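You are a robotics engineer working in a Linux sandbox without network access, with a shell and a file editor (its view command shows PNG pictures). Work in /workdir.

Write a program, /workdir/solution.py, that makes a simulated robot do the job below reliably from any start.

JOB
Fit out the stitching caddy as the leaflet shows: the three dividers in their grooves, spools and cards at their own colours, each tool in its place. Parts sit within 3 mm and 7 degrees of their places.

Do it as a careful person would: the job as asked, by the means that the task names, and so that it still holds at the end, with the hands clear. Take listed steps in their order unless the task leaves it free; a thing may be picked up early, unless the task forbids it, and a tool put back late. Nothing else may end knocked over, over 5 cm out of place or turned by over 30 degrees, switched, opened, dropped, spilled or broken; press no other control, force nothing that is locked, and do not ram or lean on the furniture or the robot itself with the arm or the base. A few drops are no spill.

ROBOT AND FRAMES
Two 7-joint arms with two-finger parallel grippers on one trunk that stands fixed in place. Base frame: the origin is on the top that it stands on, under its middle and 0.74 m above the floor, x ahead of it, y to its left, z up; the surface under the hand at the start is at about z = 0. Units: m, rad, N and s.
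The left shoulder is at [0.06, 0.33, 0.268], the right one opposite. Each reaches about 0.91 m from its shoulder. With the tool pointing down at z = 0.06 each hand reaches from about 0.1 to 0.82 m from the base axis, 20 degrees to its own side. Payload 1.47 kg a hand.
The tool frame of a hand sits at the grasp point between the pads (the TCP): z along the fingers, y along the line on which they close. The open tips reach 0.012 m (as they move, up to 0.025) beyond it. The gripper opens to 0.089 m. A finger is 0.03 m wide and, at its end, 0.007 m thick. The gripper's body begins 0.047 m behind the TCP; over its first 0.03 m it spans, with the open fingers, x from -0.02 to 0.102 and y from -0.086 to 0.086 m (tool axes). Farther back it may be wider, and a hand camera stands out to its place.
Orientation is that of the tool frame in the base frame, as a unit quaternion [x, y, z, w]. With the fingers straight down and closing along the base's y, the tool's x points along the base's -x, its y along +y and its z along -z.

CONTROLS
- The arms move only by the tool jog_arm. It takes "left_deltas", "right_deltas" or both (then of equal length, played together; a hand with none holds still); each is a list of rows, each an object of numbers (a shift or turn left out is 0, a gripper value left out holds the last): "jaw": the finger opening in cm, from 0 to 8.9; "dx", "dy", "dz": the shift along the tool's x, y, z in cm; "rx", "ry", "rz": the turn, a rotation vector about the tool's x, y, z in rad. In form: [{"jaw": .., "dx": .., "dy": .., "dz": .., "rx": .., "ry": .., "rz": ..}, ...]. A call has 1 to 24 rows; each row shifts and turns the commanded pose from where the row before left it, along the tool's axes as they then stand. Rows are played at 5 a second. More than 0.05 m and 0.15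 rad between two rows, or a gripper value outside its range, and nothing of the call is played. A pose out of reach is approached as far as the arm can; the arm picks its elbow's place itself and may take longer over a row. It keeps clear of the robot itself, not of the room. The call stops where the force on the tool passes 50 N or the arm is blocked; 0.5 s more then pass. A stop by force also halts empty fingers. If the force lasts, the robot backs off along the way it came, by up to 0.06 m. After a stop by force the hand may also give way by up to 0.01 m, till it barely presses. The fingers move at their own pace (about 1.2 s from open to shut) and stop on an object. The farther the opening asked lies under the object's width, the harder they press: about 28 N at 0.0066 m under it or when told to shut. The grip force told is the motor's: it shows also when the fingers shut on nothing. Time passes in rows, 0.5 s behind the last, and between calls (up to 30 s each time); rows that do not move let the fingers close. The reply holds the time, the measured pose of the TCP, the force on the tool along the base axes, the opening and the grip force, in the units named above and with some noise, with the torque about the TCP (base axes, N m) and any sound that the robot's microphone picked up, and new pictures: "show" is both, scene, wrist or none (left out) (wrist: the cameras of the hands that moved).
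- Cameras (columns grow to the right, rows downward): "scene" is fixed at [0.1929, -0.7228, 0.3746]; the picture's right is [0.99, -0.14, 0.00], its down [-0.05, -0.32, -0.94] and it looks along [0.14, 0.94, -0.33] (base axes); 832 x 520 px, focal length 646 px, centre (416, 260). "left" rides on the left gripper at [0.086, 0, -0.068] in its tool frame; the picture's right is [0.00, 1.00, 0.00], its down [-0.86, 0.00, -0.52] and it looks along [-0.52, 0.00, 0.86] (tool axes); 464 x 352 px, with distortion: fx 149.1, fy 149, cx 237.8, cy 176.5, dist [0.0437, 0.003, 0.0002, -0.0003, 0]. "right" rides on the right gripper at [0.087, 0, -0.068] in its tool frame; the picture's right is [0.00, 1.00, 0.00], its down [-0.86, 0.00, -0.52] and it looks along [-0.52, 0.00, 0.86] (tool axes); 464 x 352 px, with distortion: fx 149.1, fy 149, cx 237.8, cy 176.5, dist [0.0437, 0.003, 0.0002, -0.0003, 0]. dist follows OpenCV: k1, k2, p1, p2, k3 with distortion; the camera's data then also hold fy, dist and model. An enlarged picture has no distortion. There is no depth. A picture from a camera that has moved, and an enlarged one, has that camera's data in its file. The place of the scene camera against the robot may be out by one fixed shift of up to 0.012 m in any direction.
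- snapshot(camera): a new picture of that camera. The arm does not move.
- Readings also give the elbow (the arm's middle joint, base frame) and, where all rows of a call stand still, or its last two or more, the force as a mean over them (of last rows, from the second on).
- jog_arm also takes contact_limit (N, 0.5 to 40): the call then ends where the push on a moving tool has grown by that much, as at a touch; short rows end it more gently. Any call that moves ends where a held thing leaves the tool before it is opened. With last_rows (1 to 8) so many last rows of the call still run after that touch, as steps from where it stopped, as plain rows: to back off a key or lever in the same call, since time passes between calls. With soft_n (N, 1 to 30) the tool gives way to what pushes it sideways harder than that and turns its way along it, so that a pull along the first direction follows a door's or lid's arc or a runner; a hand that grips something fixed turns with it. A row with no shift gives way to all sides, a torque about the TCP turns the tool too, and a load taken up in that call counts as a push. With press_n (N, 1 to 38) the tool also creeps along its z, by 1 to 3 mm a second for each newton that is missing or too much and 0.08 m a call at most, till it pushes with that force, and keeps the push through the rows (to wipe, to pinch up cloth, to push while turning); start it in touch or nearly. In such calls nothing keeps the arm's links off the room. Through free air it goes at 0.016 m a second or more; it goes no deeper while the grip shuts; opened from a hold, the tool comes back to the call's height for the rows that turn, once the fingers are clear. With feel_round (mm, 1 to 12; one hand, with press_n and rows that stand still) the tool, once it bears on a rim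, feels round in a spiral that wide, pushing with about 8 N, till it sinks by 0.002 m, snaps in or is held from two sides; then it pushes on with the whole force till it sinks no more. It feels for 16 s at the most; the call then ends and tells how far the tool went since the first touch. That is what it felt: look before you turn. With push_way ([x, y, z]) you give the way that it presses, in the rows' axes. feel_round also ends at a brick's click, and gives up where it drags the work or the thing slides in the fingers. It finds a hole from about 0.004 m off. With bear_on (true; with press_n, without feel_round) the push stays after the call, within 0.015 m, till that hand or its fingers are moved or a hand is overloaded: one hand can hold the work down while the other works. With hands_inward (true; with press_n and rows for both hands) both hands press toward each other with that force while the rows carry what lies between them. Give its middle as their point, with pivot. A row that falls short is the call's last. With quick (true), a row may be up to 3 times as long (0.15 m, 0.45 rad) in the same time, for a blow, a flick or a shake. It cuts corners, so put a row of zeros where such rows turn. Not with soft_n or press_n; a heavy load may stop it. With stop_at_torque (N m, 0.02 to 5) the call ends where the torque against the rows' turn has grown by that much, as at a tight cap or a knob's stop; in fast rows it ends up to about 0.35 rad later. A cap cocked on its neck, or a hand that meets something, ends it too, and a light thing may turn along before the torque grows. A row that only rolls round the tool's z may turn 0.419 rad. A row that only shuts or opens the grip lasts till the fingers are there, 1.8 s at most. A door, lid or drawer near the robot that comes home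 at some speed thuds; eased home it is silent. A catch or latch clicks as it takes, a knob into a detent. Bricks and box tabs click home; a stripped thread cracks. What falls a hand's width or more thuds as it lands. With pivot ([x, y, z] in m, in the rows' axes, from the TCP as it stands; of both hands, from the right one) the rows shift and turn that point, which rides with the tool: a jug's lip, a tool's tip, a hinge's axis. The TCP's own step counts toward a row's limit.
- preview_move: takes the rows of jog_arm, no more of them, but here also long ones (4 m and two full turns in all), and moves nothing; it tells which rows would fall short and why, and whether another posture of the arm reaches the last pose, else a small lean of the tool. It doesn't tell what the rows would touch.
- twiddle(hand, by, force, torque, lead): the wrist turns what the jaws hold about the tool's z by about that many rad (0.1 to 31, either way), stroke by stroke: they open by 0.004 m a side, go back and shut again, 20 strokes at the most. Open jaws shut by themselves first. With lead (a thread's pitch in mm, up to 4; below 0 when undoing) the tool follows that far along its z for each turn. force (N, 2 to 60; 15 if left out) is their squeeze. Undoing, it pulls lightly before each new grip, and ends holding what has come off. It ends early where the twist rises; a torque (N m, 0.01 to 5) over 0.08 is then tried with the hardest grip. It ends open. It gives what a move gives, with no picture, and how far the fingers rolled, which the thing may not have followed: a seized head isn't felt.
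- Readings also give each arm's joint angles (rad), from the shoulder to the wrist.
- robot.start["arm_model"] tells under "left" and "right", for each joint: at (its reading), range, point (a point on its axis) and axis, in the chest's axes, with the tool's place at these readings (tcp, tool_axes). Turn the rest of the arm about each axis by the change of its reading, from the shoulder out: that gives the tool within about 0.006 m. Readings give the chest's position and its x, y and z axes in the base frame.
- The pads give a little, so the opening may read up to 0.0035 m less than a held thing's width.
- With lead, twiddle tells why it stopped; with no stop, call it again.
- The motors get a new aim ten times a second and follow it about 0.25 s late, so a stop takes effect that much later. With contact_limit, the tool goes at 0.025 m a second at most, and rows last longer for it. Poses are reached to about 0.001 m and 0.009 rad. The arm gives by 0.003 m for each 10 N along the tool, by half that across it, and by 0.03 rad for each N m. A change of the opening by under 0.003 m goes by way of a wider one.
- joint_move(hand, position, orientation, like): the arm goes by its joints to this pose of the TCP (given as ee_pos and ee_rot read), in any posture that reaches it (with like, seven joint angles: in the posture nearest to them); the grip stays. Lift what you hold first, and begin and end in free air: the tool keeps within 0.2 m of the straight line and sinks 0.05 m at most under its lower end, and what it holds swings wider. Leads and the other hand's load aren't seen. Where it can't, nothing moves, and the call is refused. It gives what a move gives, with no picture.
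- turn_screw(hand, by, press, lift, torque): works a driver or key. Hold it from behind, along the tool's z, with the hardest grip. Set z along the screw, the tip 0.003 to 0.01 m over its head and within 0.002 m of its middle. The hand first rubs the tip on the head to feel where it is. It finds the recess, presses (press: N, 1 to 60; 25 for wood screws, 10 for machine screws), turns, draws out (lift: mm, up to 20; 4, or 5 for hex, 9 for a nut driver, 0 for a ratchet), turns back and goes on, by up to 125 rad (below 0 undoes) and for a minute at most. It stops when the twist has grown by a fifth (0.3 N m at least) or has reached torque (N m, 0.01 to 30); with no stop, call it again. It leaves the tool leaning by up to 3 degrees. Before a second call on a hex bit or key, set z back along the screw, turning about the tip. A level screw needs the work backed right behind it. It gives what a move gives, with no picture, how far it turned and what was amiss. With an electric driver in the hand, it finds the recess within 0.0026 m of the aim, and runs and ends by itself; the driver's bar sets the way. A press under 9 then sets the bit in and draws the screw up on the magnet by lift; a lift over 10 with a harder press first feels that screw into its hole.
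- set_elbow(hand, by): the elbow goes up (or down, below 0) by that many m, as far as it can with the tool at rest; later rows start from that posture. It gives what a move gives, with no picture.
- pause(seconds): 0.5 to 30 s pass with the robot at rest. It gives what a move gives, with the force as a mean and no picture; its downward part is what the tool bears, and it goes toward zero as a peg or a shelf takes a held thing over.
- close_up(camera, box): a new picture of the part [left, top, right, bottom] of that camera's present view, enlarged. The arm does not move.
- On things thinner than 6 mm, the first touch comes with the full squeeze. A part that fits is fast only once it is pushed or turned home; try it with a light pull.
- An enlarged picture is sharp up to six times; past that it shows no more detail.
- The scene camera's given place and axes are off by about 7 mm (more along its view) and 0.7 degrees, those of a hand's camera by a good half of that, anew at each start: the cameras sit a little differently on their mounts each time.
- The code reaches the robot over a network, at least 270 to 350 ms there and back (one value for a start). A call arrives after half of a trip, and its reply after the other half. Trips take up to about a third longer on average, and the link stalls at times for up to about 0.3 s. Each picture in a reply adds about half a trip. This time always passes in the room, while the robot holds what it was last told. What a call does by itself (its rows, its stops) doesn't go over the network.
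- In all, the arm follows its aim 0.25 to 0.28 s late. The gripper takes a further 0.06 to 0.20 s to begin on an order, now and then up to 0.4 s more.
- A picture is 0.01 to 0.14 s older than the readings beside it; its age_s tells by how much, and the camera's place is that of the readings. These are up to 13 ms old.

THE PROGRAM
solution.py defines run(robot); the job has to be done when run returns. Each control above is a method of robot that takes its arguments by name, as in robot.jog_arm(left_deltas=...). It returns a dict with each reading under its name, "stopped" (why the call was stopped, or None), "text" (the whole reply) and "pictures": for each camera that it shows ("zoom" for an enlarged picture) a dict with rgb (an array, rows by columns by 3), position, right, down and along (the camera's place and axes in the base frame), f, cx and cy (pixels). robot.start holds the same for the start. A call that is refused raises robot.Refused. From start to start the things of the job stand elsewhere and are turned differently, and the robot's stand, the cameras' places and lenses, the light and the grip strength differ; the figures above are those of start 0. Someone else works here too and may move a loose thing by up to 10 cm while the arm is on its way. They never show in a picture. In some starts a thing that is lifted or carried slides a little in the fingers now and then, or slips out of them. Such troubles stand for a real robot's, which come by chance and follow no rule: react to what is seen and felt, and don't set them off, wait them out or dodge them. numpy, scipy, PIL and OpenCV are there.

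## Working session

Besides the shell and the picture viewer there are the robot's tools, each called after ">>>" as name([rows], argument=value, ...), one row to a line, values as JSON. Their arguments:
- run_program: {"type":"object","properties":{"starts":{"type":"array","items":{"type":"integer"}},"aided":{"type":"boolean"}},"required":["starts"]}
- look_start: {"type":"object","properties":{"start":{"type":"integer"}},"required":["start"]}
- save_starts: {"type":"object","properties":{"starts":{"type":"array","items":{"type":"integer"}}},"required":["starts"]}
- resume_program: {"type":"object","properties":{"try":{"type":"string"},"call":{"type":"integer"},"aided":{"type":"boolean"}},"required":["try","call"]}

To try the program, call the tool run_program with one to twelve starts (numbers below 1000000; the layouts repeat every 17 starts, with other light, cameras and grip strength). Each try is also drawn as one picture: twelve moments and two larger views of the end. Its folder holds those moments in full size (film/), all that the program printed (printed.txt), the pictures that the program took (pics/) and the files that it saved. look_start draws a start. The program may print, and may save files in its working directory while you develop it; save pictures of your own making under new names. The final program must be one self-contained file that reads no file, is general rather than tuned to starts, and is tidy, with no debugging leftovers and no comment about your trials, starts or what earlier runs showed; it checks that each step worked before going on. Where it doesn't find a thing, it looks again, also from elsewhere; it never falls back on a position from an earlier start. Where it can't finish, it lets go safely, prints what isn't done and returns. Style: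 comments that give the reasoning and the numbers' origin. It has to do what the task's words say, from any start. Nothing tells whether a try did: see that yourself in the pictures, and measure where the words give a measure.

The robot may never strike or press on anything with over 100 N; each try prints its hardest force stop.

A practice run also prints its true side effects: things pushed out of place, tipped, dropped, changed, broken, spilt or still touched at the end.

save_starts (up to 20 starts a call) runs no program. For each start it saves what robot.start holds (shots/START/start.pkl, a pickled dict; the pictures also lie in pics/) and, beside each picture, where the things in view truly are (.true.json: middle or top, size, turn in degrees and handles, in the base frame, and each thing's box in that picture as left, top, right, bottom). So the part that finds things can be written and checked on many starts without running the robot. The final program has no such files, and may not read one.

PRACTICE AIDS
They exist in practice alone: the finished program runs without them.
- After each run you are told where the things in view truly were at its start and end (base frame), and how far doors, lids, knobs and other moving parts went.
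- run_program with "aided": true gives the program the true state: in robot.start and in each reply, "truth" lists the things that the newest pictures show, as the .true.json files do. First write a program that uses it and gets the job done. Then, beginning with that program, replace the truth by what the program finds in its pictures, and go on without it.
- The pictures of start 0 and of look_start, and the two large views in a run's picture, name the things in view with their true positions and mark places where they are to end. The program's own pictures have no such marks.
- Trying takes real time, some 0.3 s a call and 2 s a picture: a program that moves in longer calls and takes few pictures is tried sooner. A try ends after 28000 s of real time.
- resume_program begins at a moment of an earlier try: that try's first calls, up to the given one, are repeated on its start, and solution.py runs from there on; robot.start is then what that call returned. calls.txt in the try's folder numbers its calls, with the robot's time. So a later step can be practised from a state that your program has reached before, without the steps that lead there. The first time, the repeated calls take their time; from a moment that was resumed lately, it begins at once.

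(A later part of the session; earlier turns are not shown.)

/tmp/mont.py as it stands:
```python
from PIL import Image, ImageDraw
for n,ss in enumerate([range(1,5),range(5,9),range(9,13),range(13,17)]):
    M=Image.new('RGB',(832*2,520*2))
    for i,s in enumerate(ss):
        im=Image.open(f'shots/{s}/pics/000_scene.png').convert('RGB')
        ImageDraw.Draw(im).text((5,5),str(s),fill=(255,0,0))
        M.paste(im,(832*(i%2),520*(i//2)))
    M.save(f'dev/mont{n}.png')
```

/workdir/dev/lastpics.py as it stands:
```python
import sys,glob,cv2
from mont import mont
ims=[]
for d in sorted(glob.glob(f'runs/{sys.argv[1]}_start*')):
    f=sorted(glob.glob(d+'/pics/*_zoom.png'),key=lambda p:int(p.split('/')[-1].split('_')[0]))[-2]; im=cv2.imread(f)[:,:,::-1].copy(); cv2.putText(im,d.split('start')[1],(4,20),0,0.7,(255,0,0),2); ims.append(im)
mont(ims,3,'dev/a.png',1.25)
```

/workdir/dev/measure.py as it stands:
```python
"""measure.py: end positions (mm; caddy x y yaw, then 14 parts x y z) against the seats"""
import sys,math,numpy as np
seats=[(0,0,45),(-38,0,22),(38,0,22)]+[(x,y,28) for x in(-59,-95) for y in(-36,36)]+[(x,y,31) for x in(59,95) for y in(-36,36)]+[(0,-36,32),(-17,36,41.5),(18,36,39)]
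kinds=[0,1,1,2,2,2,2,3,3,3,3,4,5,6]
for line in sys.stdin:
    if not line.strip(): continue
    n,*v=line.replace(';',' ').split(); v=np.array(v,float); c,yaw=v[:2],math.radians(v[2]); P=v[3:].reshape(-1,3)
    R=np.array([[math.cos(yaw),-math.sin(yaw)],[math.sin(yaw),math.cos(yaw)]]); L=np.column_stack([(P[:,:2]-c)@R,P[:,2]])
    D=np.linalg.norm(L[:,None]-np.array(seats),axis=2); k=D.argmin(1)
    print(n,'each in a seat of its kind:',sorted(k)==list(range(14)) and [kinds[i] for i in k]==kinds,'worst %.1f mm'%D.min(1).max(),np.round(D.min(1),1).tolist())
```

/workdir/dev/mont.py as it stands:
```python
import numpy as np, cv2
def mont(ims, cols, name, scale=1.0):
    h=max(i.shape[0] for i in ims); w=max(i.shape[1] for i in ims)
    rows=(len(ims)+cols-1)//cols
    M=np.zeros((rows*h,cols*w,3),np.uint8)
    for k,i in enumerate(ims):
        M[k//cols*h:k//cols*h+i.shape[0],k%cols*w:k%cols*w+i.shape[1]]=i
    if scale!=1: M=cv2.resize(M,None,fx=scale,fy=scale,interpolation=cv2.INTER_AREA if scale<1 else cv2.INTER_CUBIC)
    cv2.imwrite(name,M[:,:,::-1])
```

View /workdir/dev/a.png

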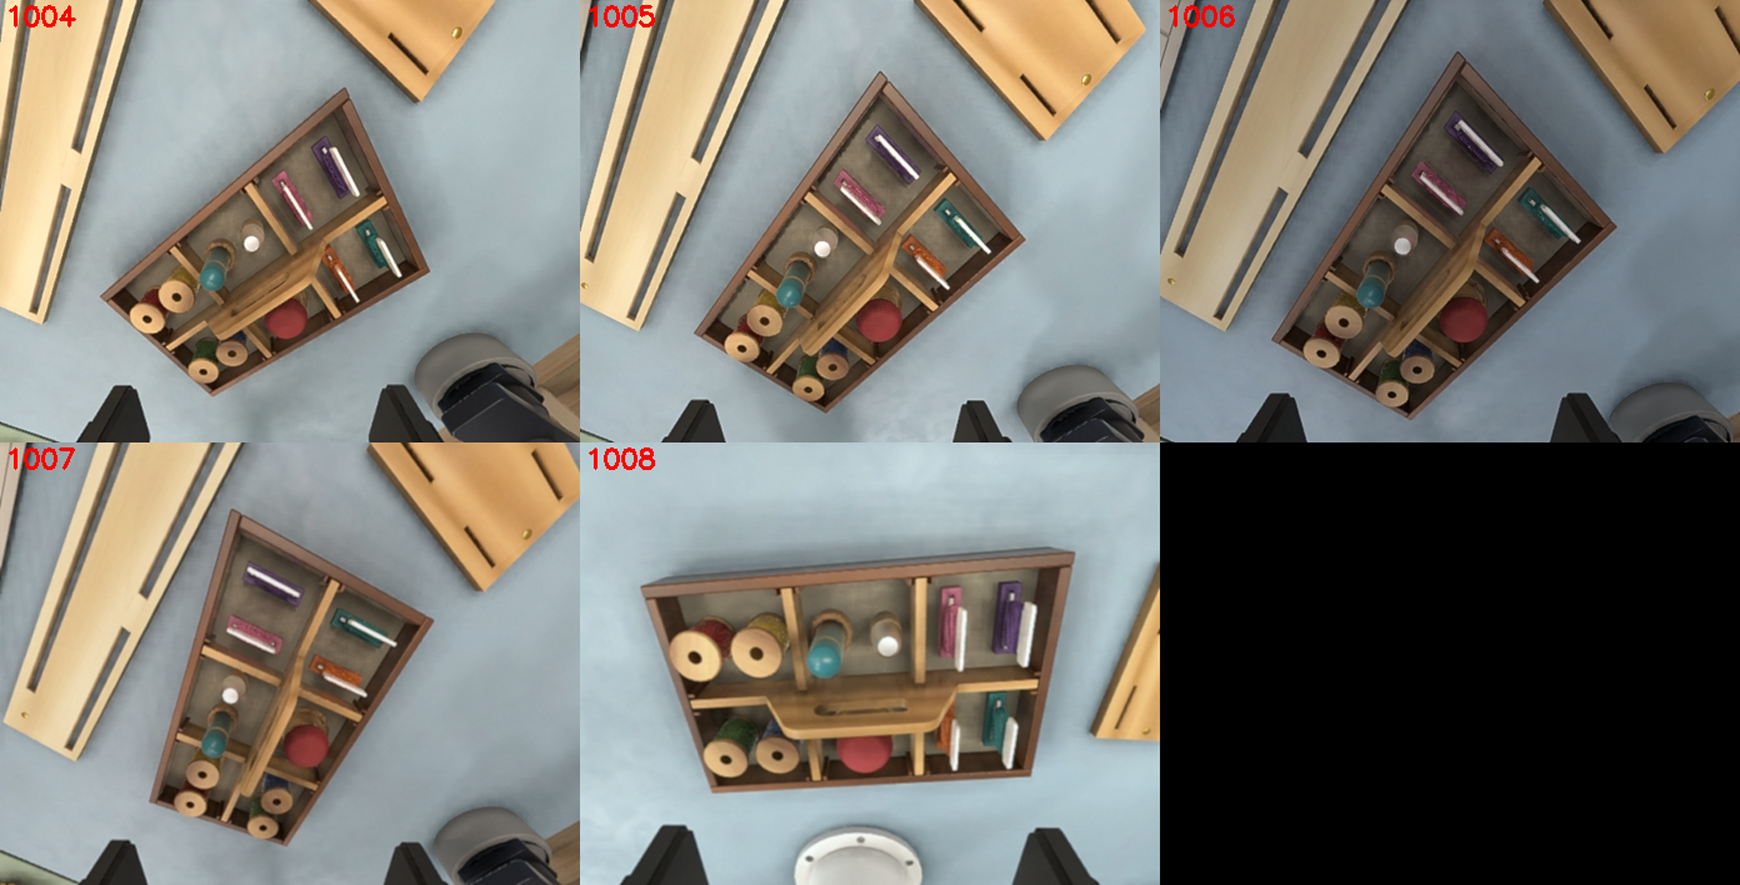

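>>> run_program(starts=[1009,1010,1011,1012,1013,1014])

```text
start 1009: the program ran to its end; ended at 1216 s after 686 calls; force stops 0; side effects: none; picture: runs/028_start1009/film.png
truly, at the start (base frame, m): stitching caddy middle [0.256, 0.372, 0.021], turned -86.0 degrees; handle divider middle [0.426, 0.38, 0.037], turned -90.0 degrees; short divider middle [0.38, 0.463, 0.014], turned -90.0 degrees; short divider middle [0.38, 0.297, 0.014], turned -90.0 degrees; silk spool middle [0.263, 0.671, 0.02], turned 54.0 degrees; silk spool middle [0.118, 0.509, 0.02], turned 155.0 degrees; silk spool middle [0.129, 0.593, 0.02], turned -32.0 degrees; silk spool middle [0.195, 0.543, 0.02], turned -145.0 degrees; floss card middle [0.209, 0.147, 0.023], turned -90.0 degrees; floss card middle [0.209, 0.193, 0.023], turned -90.0 degrees; floss card middle [0.281, 0.147, 0.023], turned -90.0 degrees; floss card middle [0.281, 0.193, 0.023], turned -90.0 degrees; barrel pincushion middle [0.011, 0.592, 0.024], turned -47.0 degrees; needle case middle [0.366, 0.154, 0.034], turned -172.0 degrees; spindle gear middle [0.325, -0.01, 0.037], turned -90.0 degrees; crank handle middle [0.4, -0.058, 0.02], turned -90.0 degrees
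truly, at the end (base frame, m): stitching caddy middle [0.256, 0.373, 0.021], turned -86.0 degrees; handle divider middle [0.256, 0.373, 0.045], turned -86.0 degrees; short divider middle [0.254, 0.41, 0.022], turned -176.0 degrees; short divider middle [0.259, 0.335, 0.022], turned 4.0 degrees; silk spool middle [0.286, 0.47, 0.028], turned 23.0 degrees; silk spool middle [0.288, 0.433, 0.028], turned -158.0 degrees; silk spool middle [0.213, 0.464, 0.028], turned 58.0 degrees; silk spool middle [0.216, 0.429, 0.028], turned -87.0 degrees; floss card middle [0.296, 0.316, 0.031], turned -86.0 degrees; floss card middle [0.3, 0.28, 0.031], turned -86.0 degrees; floss card middle [0.225, 0.311, 0.031], turned -86.0 degrees; floss card middle [0.228, 0.275, 0.031], turned -85.0 degrees; barrel pincushion middle [0.221, 0.369, 0.032], turned -27.0 degrees; needle case middle [0.291, 0.392, 0.042], turned -123.0 degrees; steel thimble middle [0.294, 0.357, 0.039], turned -101.0 degrees; silk cone middle [0.385, -0.465, 0.037], turned -90.0 degrees
yellow spool: it is not where it was
red spool: it is not seen to sit in its place
teal card: it is not where it was
orange card: it is not where it was
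all parts are in their places

start 1010: the program ran to its end; ended at 926 s after 480 calls; force stops 0; side effects: none; picture: runs/028_start1010/film.png
truly, at the start (base frame, m): stitching caddy middle [0.268, 0.29, 0.021], turned -83.0 degrees; handle divider middle [0.476, 0.33, 0.037], turned -90.0 degrees; short divider middle [0.43, 0.413, 0.014], turned -90.0 degrees; short divider middle [0.43, 0.247, 0.014], turned -90.0 degrees; silk spool middle [0.322, 0.52, 0.02], turned -26.0 degrees; silk spool middle [0.207, 0.46, 0.02], turned -42.0 degrees; silk spool middle [0.113, 0.651, 0.02], turned -85.0 degrees; silk spool middle [0.176, 0.533, 0.02], turned 103.0 degrees; floss card middle [0.259, 0.097, 0.023], turned -90.0 degrees; floss card middle [0.259, 0.143, 0.023], turned -90.0 degrees; floss card middle [0.331, 0.097, 0.023], turned -90.0 degrees; floss card middle [0.331, 0.143, 0.023], turned -90.0 degrees; barrel pincushion middle [0.44, 0.524, 0.024], turned -7.0 degrees; needle case middle [0.454, 0.127, 0.034], turned 60.0 degrees; spindle gear middle [0.375, -0.06, 0.037], turned -90.0 degrees; crank handle middle [0.45, -0.108, 0.02], turned -90.0 degrees
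truly, at the end (base frame, m): stitching caddy middle [0.269, 0.291, 0.021], turned -84.0 degrees; handle divider middle [0.269, 0.29, 0.045], turned -84.0 degrees; short divider middle [0.265, 0.329, 0.022], turned -174.0 degrees; short divider middle [0.273, 0.253, 0.022], turned 6.0 degrees; silk spool middle [0.294, 0.39, 0.028], turned -81.0 degrees; silk spool middle [0.297, 0.353, 0.028], turned -20.0 degrees; silk spool middle [0.223, 0.382, 0.028], turned 71.0 degrees; silk spool middle [0.227, 0.346, 0.028], turned 169.0 degrees; floss card middle [0.311, 0.236, 0.031], turned -84.0 degrees; floss card middle [0.314, 0.2, 0.031], turned -84.0 degrees; floss card middle [0.239, 0.228, 0.031], turned -84.0 degrees; floss card middle [0.244, 0.193, 0.031], turned -84.0 degrees; barrel pincushion middle [0.233, 0.288, 0.032], turned -90.0 degrees; needle case middle [0.303, 0.312, 0.042], turned 81.0 degrees; steel thimble middle [0.306, 0.276, 0.039], turned 152.0 degrees; silk cone middle [0.435, -0.515, 0.037], turned -90.0 degrees
all parts are in their places

start 1011: the program ran to its end; ended at 955 s after 535 calls; force stops 0; side effects: none; picture: runs/028_start1011/film.png
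truly, at the start (base frame, m): stitching caddy middle [0.319, 0.044, 0.021], turned -88.0 degrees; handle divider middle [0.476, 0.03, 0.037], turned -90.0 degrees; short divider middle [0.43, 0.113, 0.014], turned -90.0 degrees; short divider middle [0.43, -0.053, 0.014], turned -90.0 degrees; silk spool middle [0.177, 0.207, 0.02], turned 71.0 degrees; silk spool middle [0.185, 0.081, 0.02], turned 60.0 degrees; silk spool middle [0.175, 0.312, 0.02], turned -30.0 degrees; silk spool middle [0.342, 0.261, 0.02], turned -141.0 degrees; floss card middle [0.259, -0.203, 0.023], turned -90.0 degrees; floss card middle [0.259, -0.157, 0.023], turned -90.0 degrees; floss card middle [0.331, -0.203, 0.023], turned -90.0 degrees; floss card middle [0.331, -0.157, 0.023], turned -90.0 degrees; barrel pincushion middle [0.161, 0.003, 0.024], turned 177.0 degrees; needle case middle [0.41, -0.239, 0.034], turned 160.0 degrees; steel thimble middle [0.306, -0.277, 0.011], turned -115.0 degrees; spindle gear middle [0.375, -0.36, 0.037], turned -90.0 degrees
truly, at the end (base frame, m): stitching caddy middle [0.318, 0.043, 0.021], turned -88.0 degrees; handle divider middle [0.318, 0.043, 0.045], turned -88.0 degrees; short divider middle [0.317, 0.08, 0.022], turned 2.0 degrees; short divider middle [0.319, 0.005, 0.022], turned 2.0 degrees; silk spool middle [0.352, 0.139, 0.028], turned -2.0 degrees; silk spool middle [0.352, 0.102, 0.028], turned 55.0 degrees; silk spool middle [0.28, 0.136, 0.028], turned -102.0 degrees; silk spool middle [0.281, 0.101, 0.028], turned 93.0 degrees; floss card middle [0.355, -0.016, 0.031], turned -88.0 degrees; floss card middle [0.357, -0.051, 0.031], turned -88.0 degrees; floss card middle [0.284, -0.017, 0.031], turned -88.0 degrees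; floss card middle [0.286, -0.054, 0.031], turned -88.0 degrees; barrel pincushion middle [0.281, 0.041, 0.032], turned -166.0 degrees; needle case middle [0.354, 0.06, 0.042], turned -152.0 degrees; steel thimble middle [0.355, 0.025, 0.039], turned -73.0 degrees; folded t-shirt middle [0.345, 0.516, 0.03], turned -89.0 degrees
blue spool: it slipped out of the fingers
all parts are in their places

start 1012: the program ran to its end; ended at 1153 s after 623 calls; force stops 0; side effects: none; picture: runs/028_start1012/film.png
truly, at the start (base frame, m): stitching caddy middle [0.221, 0.028, 0.021], turned 165.0 degrees; handle divider middle [0.476, 0.03, 0.037], turned -90.0 degrees; short divider middle [0.43, 0.113, 0.014], turned -90.0 degrees; short divider middle [0.43, -0.053, 0.014], turned -90.0 degrees; silk spool middle [0.423, 0.319, 0.02], turned 78.0 degrees; silk spool middle [0.16, 0.178, 0.02], turned -61.0 degrees; silk spool middle [0.267, 0.283, 0.02], turned -65.0 degrees; silk spool middle [0.32, 0.183, 0.02], turned 71.0 degrees; floss card middle [0.259, -0.203, 0.023], turned -90.0 degrees; floss card middle [0.259, -0.157, 0.023], turned -90.0 degrees; floss card middle [0.331, -0.203, 0.023], turned -90.0 degrees; floss card middle [0.331, -0.157, 0.023], turned -90.0 degrees; barrel pincushion middle [0.16, 0.278, 0.024], turned 95.0 degrees; needle case middle [0.472, -0.28, 0.034], turned -66.0 degrees; steel thimble middle [0.375, -0.121, 0.011], turned 67.0 degrees; folded t-shirt middle [0.346, 0.516, 0.03], turned -89.0 degrees
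truly, at the end (base frame, m): stitching caddy middle [0.221, 0.027, 0.021], turned 165.0 degrees; handle divider middle [0.221, 0.027, 0.045], turned -15.0 degrees; short divider middle [0.258, 0.017, 0.022], turned -105.0 degrees; short divider middle [0.184, 0.037, 0.022], turned -105.0 degrees; silk spool middle [0.303, -0.031, 0.028], turned 33.0 degrees; silk spool middle [0.268, -0.022, 0.028], turned -59.0 degrees; silk spool middle [0.322, 0.039, 0.028], turned -76.0 degrees; silk spool middle [0.287, 0.047, 0.028], turned 57.0 degrees; floss card middle [0.155, 0.008, 0.031], turned -15.0 degrees; floss card middle [0.119, 0.016, 0.031], turned -15.0 degrees; floss card middle [0.174, 0.078, 0.031], turned 165.0 degrees; floss card middle [0.138, 0.087, 0.031], turned 165.0 degrees; barrel pincushion middle [0.229, 0.062, 0.032], turned 80.0 degrees; needle case middle [0.227, -0.012, 0.042], turned -170.0 degrees; steel thimble middle [0.193, -0.003, 0.039], turned 38.0 degrees; folded t-shirt middle [0.346, 0.516, 0.03], turned -89.0 degrees
green spool: it is not in the fingers as it was
orange card: it is not seen to sit in its place
all parts are in their places

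start 1013: the program ran to its end; ended at 972 s after 499 calls; force stops 0; side effects: none; picture: runs/028_start1013/film.png
truly, at the start (base frame, m): stitching caddy middle [0.323, 0.001, 0.021], turned -91.0 degrees; handle divider middle [0.476, 0.03, 0.037], turned -90.0 degrees; short divider middle [0.43, 0.113, 0.014], turned -90.0 degrees; short divider middle [0.43, -0.053, 0.014], turned -90.0 degrees; silk spool middle [0.377, 0.234, 0.02], turned 179.0 degrees; silk spool middle [0.087, 0.072, 0.02], turned -84.0 degrees; silk spool middle [0.213, 0.246, 0.02], turned -5.0 degrees; silk spool middle [0.158, 0.168, 0.02], turned -25.0 degrees; floss card middle [0.259, -0.203, 0.023], turned -90.0 degrees; floss card middle [0.259, -0.157, 0.023], turned -90.0 degrees; floss card middle [0.331, -0.203, 0.023], turned -90.0 degrees; floss card middle [0.331, -0.157, 0.023], turned -90.0 degrees; barrel pincushion middle [0.36, 0.292, 0.024], turned -138.0 degrees; needle case middle [0.172, -0.221, 0.034], turned 40.0 degrees; steel thimble middle [0.44, -0.191, 0.011], turned -115.0 degrees; caddy leaflet middle [0.602, 0.031, 0.133], turned -88.0 degrees
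truly, at the end (base frame, m): stitching caddy middle [0.325, 0.0, 0.021], turned -92.0 degrees; handle divider middle [0.325, 0.0, 0.045], turned -92.0 degrees; short divider middle [0.326, 0.038, 0.022], turned -2.0 degrees; short divider middle [0.324, -0.038, 0.022], turned -2.0 degrees; silk spool middle [0.365, 0.094, 0.028], turned 148.0 degrees; silk spool middle [0.364, 0.058, 0.028], turned -14.0 degrees; silk spool middle [0.292, 0.097, 0.028], turned -56.0 degrees; silk spool middle [0.291, 0.06, 0.028], turned 66.0 degrees; floss card middle [0.358, -0.061, 0.031], turned -92.0 degrees; floss card middle [0.357, -0.096, 0.031], turned -92.0 degrees; floss card middle [0.287, -0.057, 0.031], turned -92.0 degrees; floss card middle [0.285, -0.093, 0.031], turned -92.0 degrees; barrel pincushion middle [0.289, 0.002, 0.032], turned -170.0 degrees; needle case middle [0.362, 0.015, 0.042], turned 52.0 degrees; steel thimble middle [0.36, -0.02, 0.039], turned -105.0 degrees; folded t-shirt middle [0.345, 0.516, 0.03], turned -89.0 degrees
all parts are in their places

start 1014: the program ran to its end; ended at 1178 s after 626 calls; force stops 0; side effects: none; picture: runs/028_start1014/film.png
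truly, at the start (base frame, m): stitching caddy middle [0.29, -0.009, 0.021], turned -98.0 degrees; handle divider middle [0.476, 0.03, 0.037], turned -90.0 degrees; short divider middle [0.43, 0.113, 0.014], turned -90.0 degrees; short divider middle [0.43, -0.053, 0.014], turned -90.0 degrees; silk spool middle [0.21, 0.221, 0.02], turned -128.0 degrees; silk spool middle [0.264, 0.195, 0.02], turned -102.0 degrees; silk spool middle [0.204, 0.313, 0.02], turned -24.0 degrees; silk spool middle [0.335, 0.169, 0.02], turned 176.0 degrees; floss card middle [0.259, -0.203, 0.023], turned -90.0 degrees; floss card middle [0.259, -0.157, 0.023], turned -90.0 degrees; floss card middle [0.331, -0.203, 0.023], turned -90.0 degrees; floss card middle [0.331, -0.157, 0.023], turned -90.0 degrees; barrel pincushion middle [0.55, 0.302, 0.024], turned 179.0 degrees; needle case middle [0.421, -0.176, 0.034], turned -123.0 degrees; steel thimble middle [0.283, -0.253, 0.011], turned 41.0 degrees; caddy leaflet middle [0.621, 0.036, 0.133], turned -89.0 degrees
truly, at the end (base frame, m): stitching caddy middle [0.289, -0.009, 0.021], turned -98.0 degrees; handle divider middle [0.289, -0.009, 0.045], turned -98.0 degrees; short divider middle [0.294, 0.028, 0.022], turned -8.0 degrees; short divider middle [0.284, -0.047, 0.022], turned -8.0 degrees; silk spool middle [0.337, 0.08, 0.028], turned -171.0 degrees; silk spool middle [0.334, 0.044, 0.028], turned -80.0 degrees; silk spool middle [0.267, 0.09, 0.028], turned -76.0 degrees; silk spool middle [0.262, 0.054, 0.028], turned 153.0 degrees; floss card middle [0.316, -0.073, 0.031], turned -97.0 degrees; floss card middle [0.312, -0.108, 0.031], turned -98.0 degrees; floss card middle [0.246, -0.062, 0.031], turned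 -98.0 degrees; floss card middle [0.241, -0.098, 0.031], turned -98.0 degrees; barrel pincushion middle [0.253, -0.005, 0.032], turned 142.0 degrees; needle case middle [0.327, 0.002, 0.042], turned -102.0 degrees; steel thimble middle [0.322, -0.032, 0.039], turned 78.0 degrees; folded t-shirt middle [0.345, 0.516, 0.03], turned -89.0 degrees
orange card: it is not seen to sit in its place
pink card: it is not seen to sit in its place
all parts are in their places
```

```bash
cd /workdir; cat >> dev/ends.txt <<'EOF'
1009 256 373 -86; 256 373 45; 254 410 22; 259 335 22; 286 470 28; 288 433 28; 213 464 28; 216 429 28; 296 316 31; 300 280 31; 225 311 31; 228 275 31; 221 369 32; 291 392 42; 294 357 39
1010 269 291 -84; 269 290 45; 265 329 22; 273 253 22; 294 390 28; 297 353 28; 223 382 28; 227 346 28; 311 236 31; 314 200 31; 239 228 31; 244 193 31; 233 288 32; 303 312 42; 306 276 39
1011 318 43 -88; 318 43 45; 317 80 22; 319 5 22; 352 139 28; 352 102 28; 280 136 28; 281 101 28; 355 -16 31; 357 -51 31; 284 -17 31; 286 -54 31; 281 41 32; 354 60 42; 355 25 39
1012 221 27 165; 221 27 45; 258 17 22; 184 37 22; 303 -31 28; 268 -22 28; 322 39 28; 287 47 28; 155 8 31; 119 16 31; 174 78 31; 138 87 31; 229 62 32; 227 -12 42; 193 -3 39
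1013 325 0 -92; 325 0 45; 326 38 22; 324 -38 22; 365 94 28; 364 58 28; 292 97 28; 291 60 28; 358 -61 31; 357 -96 31; 287 -57 31; 285 -93 31; 289 2 32; 362 15 42; 360 -20 39
1014 289 -9 -98; 289 -9 45; 294 28 22; 284 -47 22; 337 80 28; 334 44 28; 267 90 28; 262 54 28; 316 -73 31; 312 -108 31; 246 -62 31; 241 -98 31; 253 -5 32; 327 2 42; 322 -32 39
EOF
python3 dev/measure.py < dev/ends.txt | tail -6; python3 dev/lastpics.py 028
```

```text
1009 each in a seat of its kind: True worst 1.7 mm [0.0, 1.1, 0.4, 0.8, 1.4, 1.3, 0.3, 0.7, 1.6, 1.0, 1.5, 1.7, 0.7, 1.0]
1010 each in a seat of its kind: True worst 1.7 mm [1.0, 0.2, 0.2, 1.2, 1.7, 0.4, 0.1, 0.1, 0.8, 0.7, 0.9, 0.8, 0.6, 1.1]
1011 each in a seat of its kind: True worst 1.7 mm [0.0, 1.0, 0.3, 1.4, 1.2, 1.5, 1.1, 1.7, 0.4, 0.2, 1.0, 1.3, 1.5, 1.3]
1012 each in a seat of its kind: True worst 1.8 mm [0.0, 0.3, 0.3, 1.4, 1.2, 1.8, 0.6, 0.6, 1.2, 1.2, 0.8, 1.3, 1.2, 1.3]
1013 each in a seat of its kind: True worst 1.2 mm [0.0, 0.3, 0.3, 0.8, 1.0, 0.9, 0.2, 1.2, 0.7, 0.7, 1.0, 0.7, 1.0, 0.8]
1014 each in a seat of its kind: True worst 1.2 mm [0.0, 0.7, 0.5, 0.9, 1.2, 0.4, 0.6, 0.7, 0.6, 1.0, 0.9, 1.1, 1.0, 0.2]
```

View /workdir/dev/a.png

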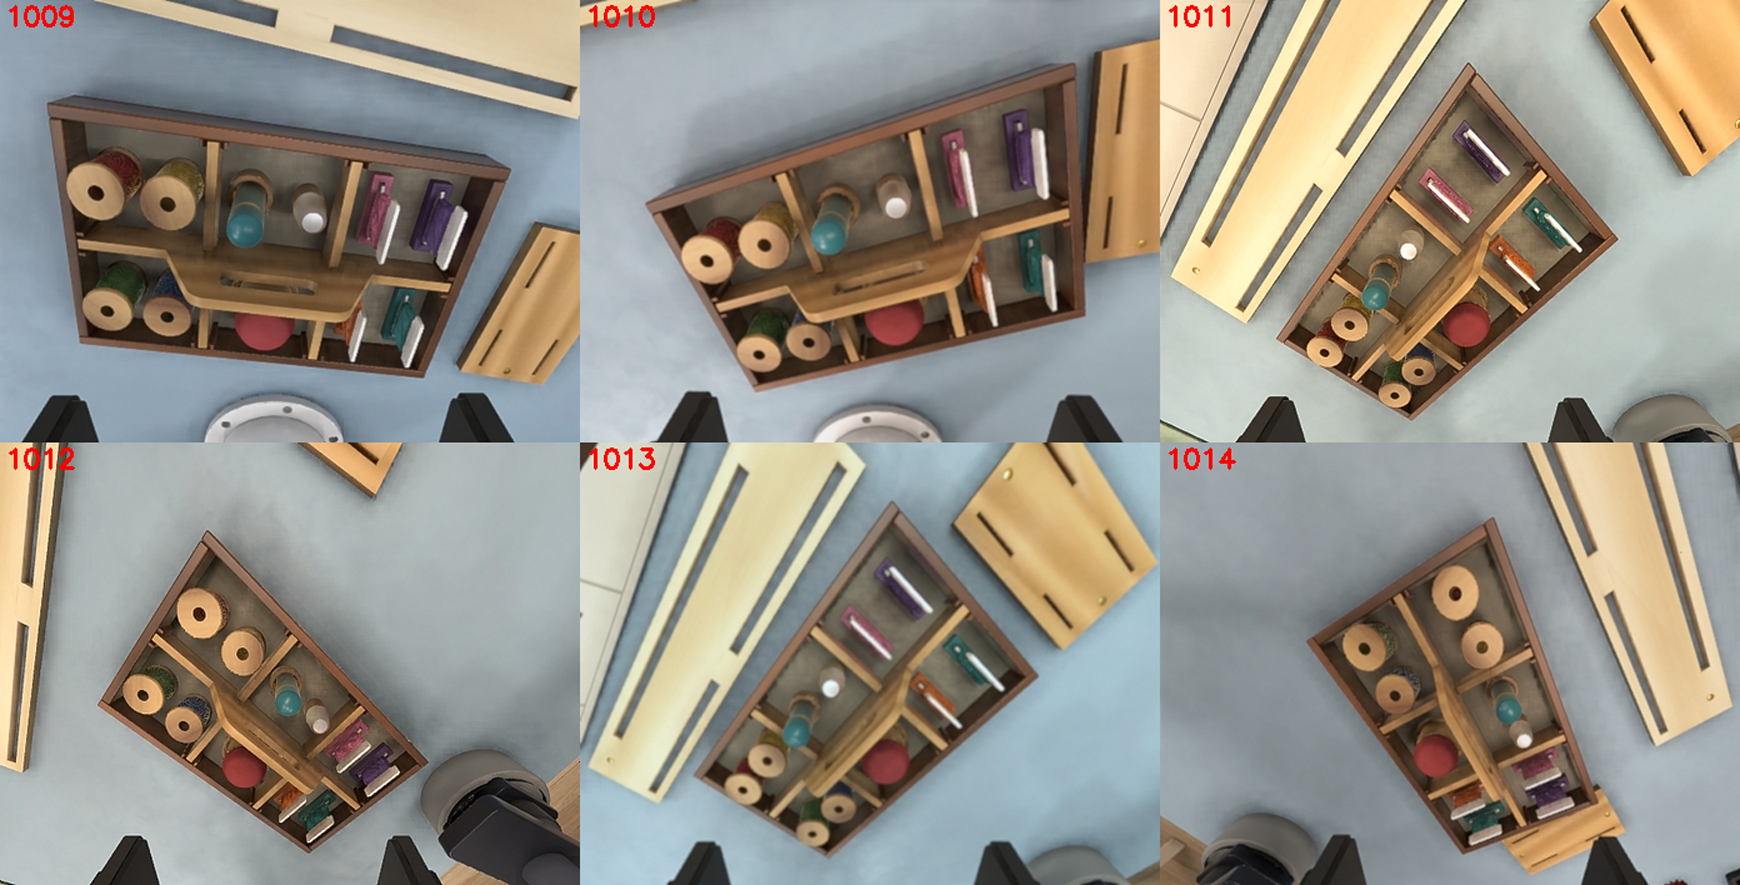

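>>> run_program(starts=[1015,1016,1017,1018,1019,1020])

```text
start 1015: the program ran to its end; ended at 1234 s after 641 calls; force stops 0; side effects: none; picture: runs/029_start1015/film.png
truly, at the start (base frame, m): stitching caddy middle [0.316, 0.058, 0.021], turned -93.0 degrees; handle divider middle [0.476, 0.03, 0.037], turned -90.0 degrees; short divider middle [0.43, 0.113, 0.014], turned -90.0 degrees; short divider middle [0.43, -0.053, 0.014], turned -90.0 degrees; silk spool middle [0.351, 0.286, 0.02], turned -103.0 degrees; silk spool middle [0.145, 0.068, 0.02], turned -16.0 degrees; silk spool middle [0.373, 0.221, 0.02], turned -66.0 degrees; silk spool middle [0.198, 0.181, 0.02], turned -47.0 degrees; floss card middle [0.259, -0.203, 0.023], turned -90.0 degrees; floss card middle [0.259, -0.157, 0.023], turned -90.0 degrees; floss card middle [0.331, -0.203, 0.023], turned -90.0 degrees; floss card middle [0.331, -0.157, 0.023], turned -90.0 degrees; barrel pincushion middle [0.113, 0.233, 0.024], turned -56.0 degrees; needle case middle [0.088, -0.04, 0.034], turned -11.0 degrees; steel thimble middle [0.42, -0.28, 0.011], turned -38.0 degrees; caddy leaflet middle [0.603, -0.067, 0.133], turned -91.0 degrees
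truly, at the end (base frame, m): stitching caddy middle [0.316, 0.058, 0.021], turned -94.0 degrees; handle divider middle [0.316, 0.058, 0.045], turned -94.0 degrees; short divider middle [0.318, 0.096, 0.022], turned -4.0 degrees; short divider middle [0.314, 0.02, 0.022], turned -4.0 degrees; silk spool middle [0.359, 0.15, 0.028], turned -152.0 degrees; silk spool middle [0.356, 0.114, 0.028], turned 41.0 degrees; silk spool middle [0.286, 0.154, 0.028], turned -59.0 degrees; silk spool middle [0.284, 0.119, 0.028], turned 50.0 degrees; floss card middle [0.349, -0.004, 0.031], turned -94.0 degrees; floss card middle [0.347, -0.038, 0.031], turned -94.0 degrees; floss card middle [0.277, 0.001, 0.031], turned -94.0 degrees; floss card middle [0.274, -0.034, 0.031], turned -94.0 degrees; barrel pincushion middle [0.281, 0.061, 0.032], turned -75.0 degrees; needle case middle [0.353, 0.073, 0.042], turned -73.0 degrees; steel thimble middle [0.35, 0.037, 0.039], turned -13.0 degrees; folded t-shirt middle [0.346, 0.516, 0.03], turned -89.0 degrees
teal card: it is not seen to sit in its place
orange card: it is not seen to sit in its place
all parts are in their places

start 1016: the program ran to its end; ended at 1271 s after 702 calls; force stops 0; side effects: none; picture: runs/029_start1016/film.png
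truly, at the start (base frame, m): stitching caddy middle [0.319, 0.005, 0.021], turned -86.0 degrees; handle divider middle [0.476, 0.03, 0.037], turned -90.0 degrees; short divider middle [0.43, 0.113, 0.014], turned -90.0 degrees; short divider middle [0.43, -0.053, 0.014], turned -90.0 degrees; silk spool middle [0.234, 0.298, 0.02], turned -166.0 degrees; silk spool middle [0.131, 0.157, 0.02], turned 152.0 degrees; silk spool middle [0.13, 0.241, 0.02], turned -20.0 degrees; silk spool middle [0.331, 0.275, 0.02], turned -177.0 degrees; floss card middle [0.259, -0.203, 0.023], turned -90.0 degrees; floss card middle [0.259, -0.157, 0.023], turned -90.0 degrees; floss card middle [0.331, -0.203, 0.023], turned -90.0 degrees; floss card middle [0.331, -0.157, 0.023], turned -90.0 degrees; barrel pincushion middle [0.395, 0.232, 0.024], turned 101.0 degrees; needle case middle [0.346, -0.309, 0.034], turned -68.0 degrees; steel thimble middle [0.163, 0.066, 0.011], turned 155.0 degrees; caddy leaflet middle [0.602, 0.077, 0.133], turned -93.0 degrees
truly, at the end (base frame, m): stitching caddy middle [0.31, 0.002, 0.021], turned -82.0 degrees; handle divider middle [0.31, 0.003, 0.045], turned -82.0 degrees; short divider middle [0.305, 0.04, 0.022], turned -172.0 degrees; short divider middle [0.315, -0.035, 0.022], turned -172.0 degrees; silk spool middle [0.334, 0.101, 0.028], turned 141.0 degrees; silk spool middle [0.338, 0.065, 0.028], turned -65.0 degrees; silk spool middle [0.262, 0.092, 0.028], turned -46.0 degrees; silk spool middle [0.267, 0.056, 0.028], turned 144.0 degrees; floss card middle [0.353, -0.051, 0.031], turned -82.0 degrees; floss card middle [0.358, -0.087, 0.031], turned -82.0 degrees; floss card middle [0.282, -0.061, 0.031], turned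 -82.0 degrees; floss card middle [0.287, -0.097, 0.031], turned -82.0 degrees; barrel pincushion middle [0.274, -0.002, 0.032], turned 79.0 degrees; needle case middle [0.344, 0.024, 0.042], turned -45.0 degrees; steel thimble middle [0.348, -0.012, 0.039], turned 163.0 degrees; folded t-shirt middle [0.346, 0.516, 0.03], turned -89.0 degrees
short divider: it slipped out of the fingers
blue spool: it slipped out of the fingers
green spool: it is not where it was
all parts are in their places

start 1017: the program ran to its end; ended at 1104 s after 594 calls; force stops 0; side effects: none; picture: runs/029_start1017/film.png
truly, at the start (base frame, m): stitching caddy middle [0.325, 0.01, 0.021], turned -85.0 degrees; handle divider middle [0.476, 0.03, 0.037], turned -90.0 degrees; short divider middle [0.43, 0.113, 0.014], turned -90.0 degrees; short divider middle [0.43, -0.053, 0.014], turned -90.0 degrees; silk spool middle [0.258, 0.265, 0.02], turned 16.0 degrees; silk spool middle [0.12, 0.077, 0.02], turned -113.0 degrees; silk spool middle [0.198, 0.276, 0.02], turned -179.0 degrees; silk spool middle [0.393, 0.193, 0.02], turned 67.0 degrees; floss card middle [0.259, -0.203, 0.023], turned -90.0 degrees; floss card middle [0.259, -0.157, 0.023], turned -90.0 degrees; floss card middle [0.331, -0.203, 0.023], turned -90.0 degrees; floss card middle [0.331, -0.157, 0.023], turned -90.0 degrees; barrel pincushion middle [0.118, 0.225, 0.024], turned 79.0 degrees; needle case middle [0.18, 0.075, 0.034], turned 55.0 degrees; steel thimble middle [0.504, -0.175, 0.011], turned 54.0 degrees; caddy leaflet middle [0.629, 0.03, 0.133], turned -90.0 degrees
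truly, at the end (base frame, m): stitching caddy middle [0.327, 0.009, 0.021], turned -85.0 degrees; handle divider middle [0.327, 0.009, 0.045], turned -85.0 degrees; short divider middle [0.324, 0.047, 0.022], turned -175.0 degrees; short divider middle [0.331, -0.029, 0.022], turned -175.0 degrees; silk spool middle [0.354, 0.108, 0.028], turned -12.0 degrees; silk spool middle [0.357, 0.071, 0.028], turned -21.0 degrees; silk spool middle [0.283, 0.1, 0.028], turned 138.0 degrees; silk spool middle [0.287, 0.065, 0.028], turned 40.0 degrees; floss card middle [0.368, -0.046, 0.031], turned -85.0 degrees; floss card middle [0.372, -0.082, 0.031], turned -85.0 degrees; floss card middle [0.296, -0.053, 0.031], turned -85.0 degrees; floss card middle [0.3, -0.089, 0.031], turned -85.0 degrees; barrel pincushion middle [0.291, 0.006, 0.032], turned 128.0 degrees; needle case middle [0.361, 0.029, 0.042], turned 90.0 degrees; steel thimble middle [0.365, -0.006, 0.039], turned 119.0 degrees; folded t-shirt middle [0.345, 0.516, 0.03], turned -89.0 degrees
yellow spool: it is not where it was
pink card: it slipped out of the fingers
all parts are in their places

start 1018: the program ran to its end; ended at 897 s after 488 calls; force stops 0; side effects: none; picture: runs/029_start1018/film.png
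truly, at the start (base frame, m): stitching caddy middle [0.278, 0.199, 0.021], turned -94.0 degrees; handle divider middle [0.476, 0.23, 0.037], turned -90.0 degrees; short divider middle [0.43, 0.313, 0.014], turned -90.0 degrees; short divider middle [0.43, 0.147, 0.014], turned -90.0 degrees; silk spool middle [0.274, 0.472, 0.02], turned -138.0 degrees; silk spool middle [0.147, 0.256, 0.02], turned -16.0 degrees; silk spool middle [0.148, 0.486, 0.02], turned 176.0 degrees; silk spool middle [0.271, 0.379, 0.02], turned -97.0 degrees; floss card middle [0.259, -0.003, 0.023], turned -90.0 degrees; floss card middle [0.259, 0.043, 0.023], turned -90.0 degrees; floss card middle [0.331, -0.003, 0.023], turned -90.0 degrees; floss card middle [0.331, 0.043, 0.023], turned -90.0 degrees; barrel pincushion middle [0.461, 0.432, 0.024], turned 45.0 degrees; needle case middle [0.256, -0.065, 0.034], turned 63.0 degrees; steel thimble middle [0.297, -0.091, 0.011], turned -119.0 degrees; folded t-shirt middle [0.345, 0.716, 0.03], turned -89.0 degrees
truly, at the end (base frame, m): stitching caddy middle [0.28, 0.199, 0.021], turned -94.0 degrees; handle divider middle [0.28, 0.2, 0.045], turned -94.0 degrees; short divider middle [0.283, 0.237, 0.022], turned 176.0 degrees; short divider middle [0.277, 0.161, 0.022], turned -4.0 degrees; silk spool middle [0.322, 0.291, 0.028], turned 165.0 degrees; silk spool middle [0.32, 0.255, 0.028], turned 115.0 degrees; silk spool middle [0.251, 0.297, 0.028], turned 67.0 degrees; silk spool middle [0.248, 0.261, 0.028], turned -36.0 degrees; floss card middle [0.311, 0.138, 0.031], turned -94.0 degrees; floss card middle [0.308, 0.103, 0.031], turned -94.0 degrees; floss card middle [0.24, 0.143, 0.031], turned -94.0 degrees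; floss card middle [0.237, 0.107, 0.031], turned -94.0 degrees; barrel pincushion middle [0.245, 0.202, 0.032], turned -33.0 degrees; needle case middle [0.316, 0.214, 0.042], turned 104.0 degrees; steel thimble middle [0.315, 0.179, 0.039], turned -48.0 degrees; silk cone middle [0.435, -0.615, 0.037], turned -90.0 degrees
all parts are in their places

start 1019: the program ran to its end; ended at 1118 s after 637 calls; force stops 0; side effects: none; picture: runs/029_start1019/film.png
truly, at the start (base frame, m): stitching caddy middle [0.272, 0.017, 0.021], turned -97.0 degrees; handle divider middle [0.476, 0.03, 0.037], turned -90.0 degrees; short divider middle [0.43, 0.113, 0.014], turned -90.0 degrees; short divider middle [0.43, -0.053, 0.014], turned -90.0 degrees; silk spool middle [0.34, 0.317, 0.02], turned -79.0 degrees; silk spool middle [0.22, 0.185, 0.02], turned -25.0 degrees; silk spool middle [0.393, 0.211, 0.02], turned 87.0 degrees; floss card middle [0.259, -0.203, 0.023], turned -90.0 degrees; floss card middle [0.259, -0.157, 0.023], turned -90.0 degrees; floss card middle [0.331, -0.203, 0.023], turned -90.0 degrees; floss card middle [0.331, -0.157, 0.023], turned -90.0 degrees; barrel pincushion middle [0.335, 0.25, 0.024], turned -174.0 degrees; needle case middle [0.151, 0.001, 0.034], turned 148.0 degrees; steel thimble middle [0.384, -0.195, 0.011], turned -30.0 degrees; caddy leaflet middle [0.618, 0.043, 0.133], turned -92.0 degrees; spindle gear middle [0.375, -0.36, 0.037], turned -90.0 degrees
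truly, at the end (base frame, m): stitching caddy middle [0.27, 0.018, 0.021], turned -97.0 degrees; handle divider middle [0.271, 0.018, 0.045], turned -97.0 degrees; short divider middle [0.275, 0.055, 0.022], turned -7.0 degrees; short divider middle [0.266, -0.02, 0.022], turned -7.0 degrees; silk spool middle [0.318, 0.108, 0.028], turned -133.0 degrees; silk spool middle [0.314, 0.071, 0.028], turned 155.0 degrees; silk spool middle [0.247, 0.116, 0.028], turned -31.0 degrees; silk spool middle [0.243, 0.08, 0.028], turned 47.0 degrees; floss card middle [0.298, -0.047, 0.031], turned -97.0 degrees; floss card middle [0.294, -0.081, 0.031], turned -97.0 degrees; floss card middle [0.227, -0.037, 0.031], turned -97.0 degrees; floss card middle [0.222, -0.072, 0.031], turned -97.0 degrees; barrel pincushion middle [0.234, 0.022, 0.032], turned 164.0 degrees; needle case middle [0.308, 0.03, 0.042], turned 161.0 degrees; steel thimble middle [0.304, -0.006, 0.039], turned 52.0 degrees; folded t-shirt middle [0.345, 0.516, 0.03], turned -89.0 degrees
short divider: it slipped out of the fingers
pink card: it is not seen to sit in its place
pink card: it is not seen to sit in its place
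all parts are in their places

start 1020: the program ran to its end; ended at 1268 s after 674 calls; force stops 0; side effects: none; picture: runs/029_start1020/film.png
truly, at the start (base frame, m): stitching caddy middle [0.317, 0.055, 0.021], turned -84.0 degrees; handle divider middle [0.476, 0.03, 0.037], turned -90.0 degrees; short divider middle [0.43, 0.113, 0.014], turned -90.0 degrees; short divider middle [0.43, -0.053, 0.014], turned -90.0 degrees; silk spool middle [0.299, 0.33, 0.02], turned 86.0 degrees; silk spool middle [0.168, 0.26, 0.02], turned 158.0 degrees; silk spool middle [0.229, 0.229, 0.02], turned 137.0 degrees; silk spool middle [0.308, 0.257, 0.02], turned 162.0 degrees; floss card middle [0.259, -0.203, 0.023], turned -90.0 degrees; floss card middle [0.259, -0.157, 0.023], turned -90.0 degrees; floss card middle [0.331, -0.203, 0.023], turned -90.0 degrees; floss card middle [0.331, -0.157, 0.023], turned -90.0 degrees; barrel pincushion middle [0.449, 0.222, 0.024], turned 96.0 degrees; needle case middle [0.363, -0.246, 0.034], turned -77.0 degrees; steel thimble middle [0.222, -0.247, 0.011], turned -178.0 degrees; caddy leaflet middle [0.629, 0.011, 0.133], turned -89.0 degrees
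truly, at the end (base frame, m): stitching caddy middle [0.318, 0.055, 0.021], turned -84.0 degrees; handle divider middle [0.319, 0.056, 0.045], turned -84.0 degrees; short divider middle [0.315, 0.093, 0.022], turned 6.0 degrees; short divider middle [0.322, 0.018, 0.022], turned -174.0 degrees; silk spool middle [0.345, 0.154, 0.028], turned 48.0 degrees; silk spool middle [0.348, 0.118, 0.028], turned -47.0 degrees; silk spool middle [0.273, 0.146, 0.028], turned 112.0 degrees; silk spool middle [0.277, 0.11, 0.028], turned 134.0 degrees; floss card middle [0.361, 0.0, 0.031], turned -84.0 degrees; floss card middle [0.363, -0.036, 0.031], turned -84.0 degrees; floss card middle [0.289, -0.006, 0.031], turned -84.0 degrees; floss card middle [0.292, -0.043, 0.031], turned -85.0 degrees; barrel pincushion middle [0.283, 0.051, 0.032], turned 57.0 degrees; needle case middle [0.352, 0.076, 0.042], turned -25.0 degrees; steel thimble middle [0.357, 0.042, 0.039], turned -127.0 degrees; folded t-shirt middle [0.345, 0.516, 0.03], turned -89.0 degrees
pink card: it is not seen to sit in its place
pink card: it is not seen to sit in its place
all parts are in their places
```

```bash
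cd /workdir && md5sum solution.py && wc -l solution.py && cat > /tmp/m029.txt <<'EOF'
1015 316 58 -94; 316 58 45; 318 96 22; 314 20 22; 359 150 28; 356 114 28; 286 154 28; 284 119 28; 349 -4 31; 347 -38 31; 277 1 31; 274 -34 31; 281 61 32; 353 73 42; 350 37 39
1016 310 2 -82; 310 3 45; 305 40 22; 315 -35 22; 334 101 28; 338 65 28; 262 92 28; 267 56 28; 353 -51 31; 358 -87 31; 282 -61 31; 287 -97 31; 274 -2 32; 344 24 42; 348 -12 39
1017 327 9 -85; 327 9 45; 324 47 22; 331 -29 22; 354 108 28; 357 71 28; 283 100 28; 287 65 28; 368 -46 31; 372 -82 31; 296 -53 31; 300 -89 31; 291 6 32; 361 29 42; 365 -6 39
1018 280 199 -94; 280 200 45; 283 237 22; 277 161 22; 322 291 28; 320 255 28; 251 297 28; 248 261 28; 311 138 31; 308 103 31; 240 143 31; 237 107 31; 245 202 32; 316 214 42; 315 179 39
1019 270 18 -97; 271 18 45; 275 55 22; 266 -20 22; 318 108 28; 314 71 28; 247 116 28; 243 80 28; 298 -47 31; 294 -81 31; 227 -37 31; 222 -72 31; 234 22 32; 308 30 42; 304 -6 39
1020 318 55 -84; 319 56 45; 315 93 22; 322 18 22; 345 154 28; 348 118 28; 273 146 28; 277 110 28; 361 0 31; 363 -36 31; 289 -6 31; 292 -43 31; 283 51 32; 352 76 42; 357 42 39
EOF
python3 dev/measure.py < /tmp/m029.txt; python3 dev/lastpics.py 029; ls runs | tail -20
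```

```text
a3075c544f0da014092b951a4c2359c5  solution.py
2260 solution.py
1015 each in a seat of its kind: True worst 2.1 mm [0.0, 0.7, 0.7, 0.5, 0.3, 1.5, 0.4, 1.4, 2.1, 1.2, 0.6, 1.0, 0.8, 0.8]
1016 each in a seat of its kind: True worst 1.6 mm [1.0, 0.5, 0.7, 1.6, 0.7, 1.3, 1.0, 1.0, 0.9, 0.7, 0.6, 1.1, 0.9, 1.2]
1017 each in a seat of its kind: True worst 1.4 mm [0.0, 0.3, 0.7, 1.4, 0.7, 0.5, 1.1, 0.6, 1.0, 0.3, 0.6, 0.2, 0.6, 0.6]
1018 each in a seat of its kind: True worst 1.8 mm [1.0, 0.4, 0.4, 0.6, 0.3, 0.8, 0.7, 0.9, 1.8, 0.3, 0.5, 1.0, 1.3, 0.6]
1019 each in a seat of its kind: True worst 2.1 mm [1.0, 0.8, 0.7, 0.7, 1.6, 1.3, 1.8, 2.1, 0.4, 0.8, 0.7, 0.5, 0.7, 1.8]
1020 each in a seat of its kind: True worst 1.7 mm [1.4, 1.0, 0.8, 1.4, 0.7, 0.8, 1.0, 1.0, 0.8, 1.6, 0.3, 0.8, 0.6, 1.7]
025_start10
026_start10
026_start14
027_start1004
027_start1005
027_start1006
027_start1007
027_start1008
028_start1009
028_start1010
028_start1011
028_start1012
028_start1013
028_start1014
029_start1015
029_start1016
029_start1017
029_start1018
029_start1019
029_start1020
```

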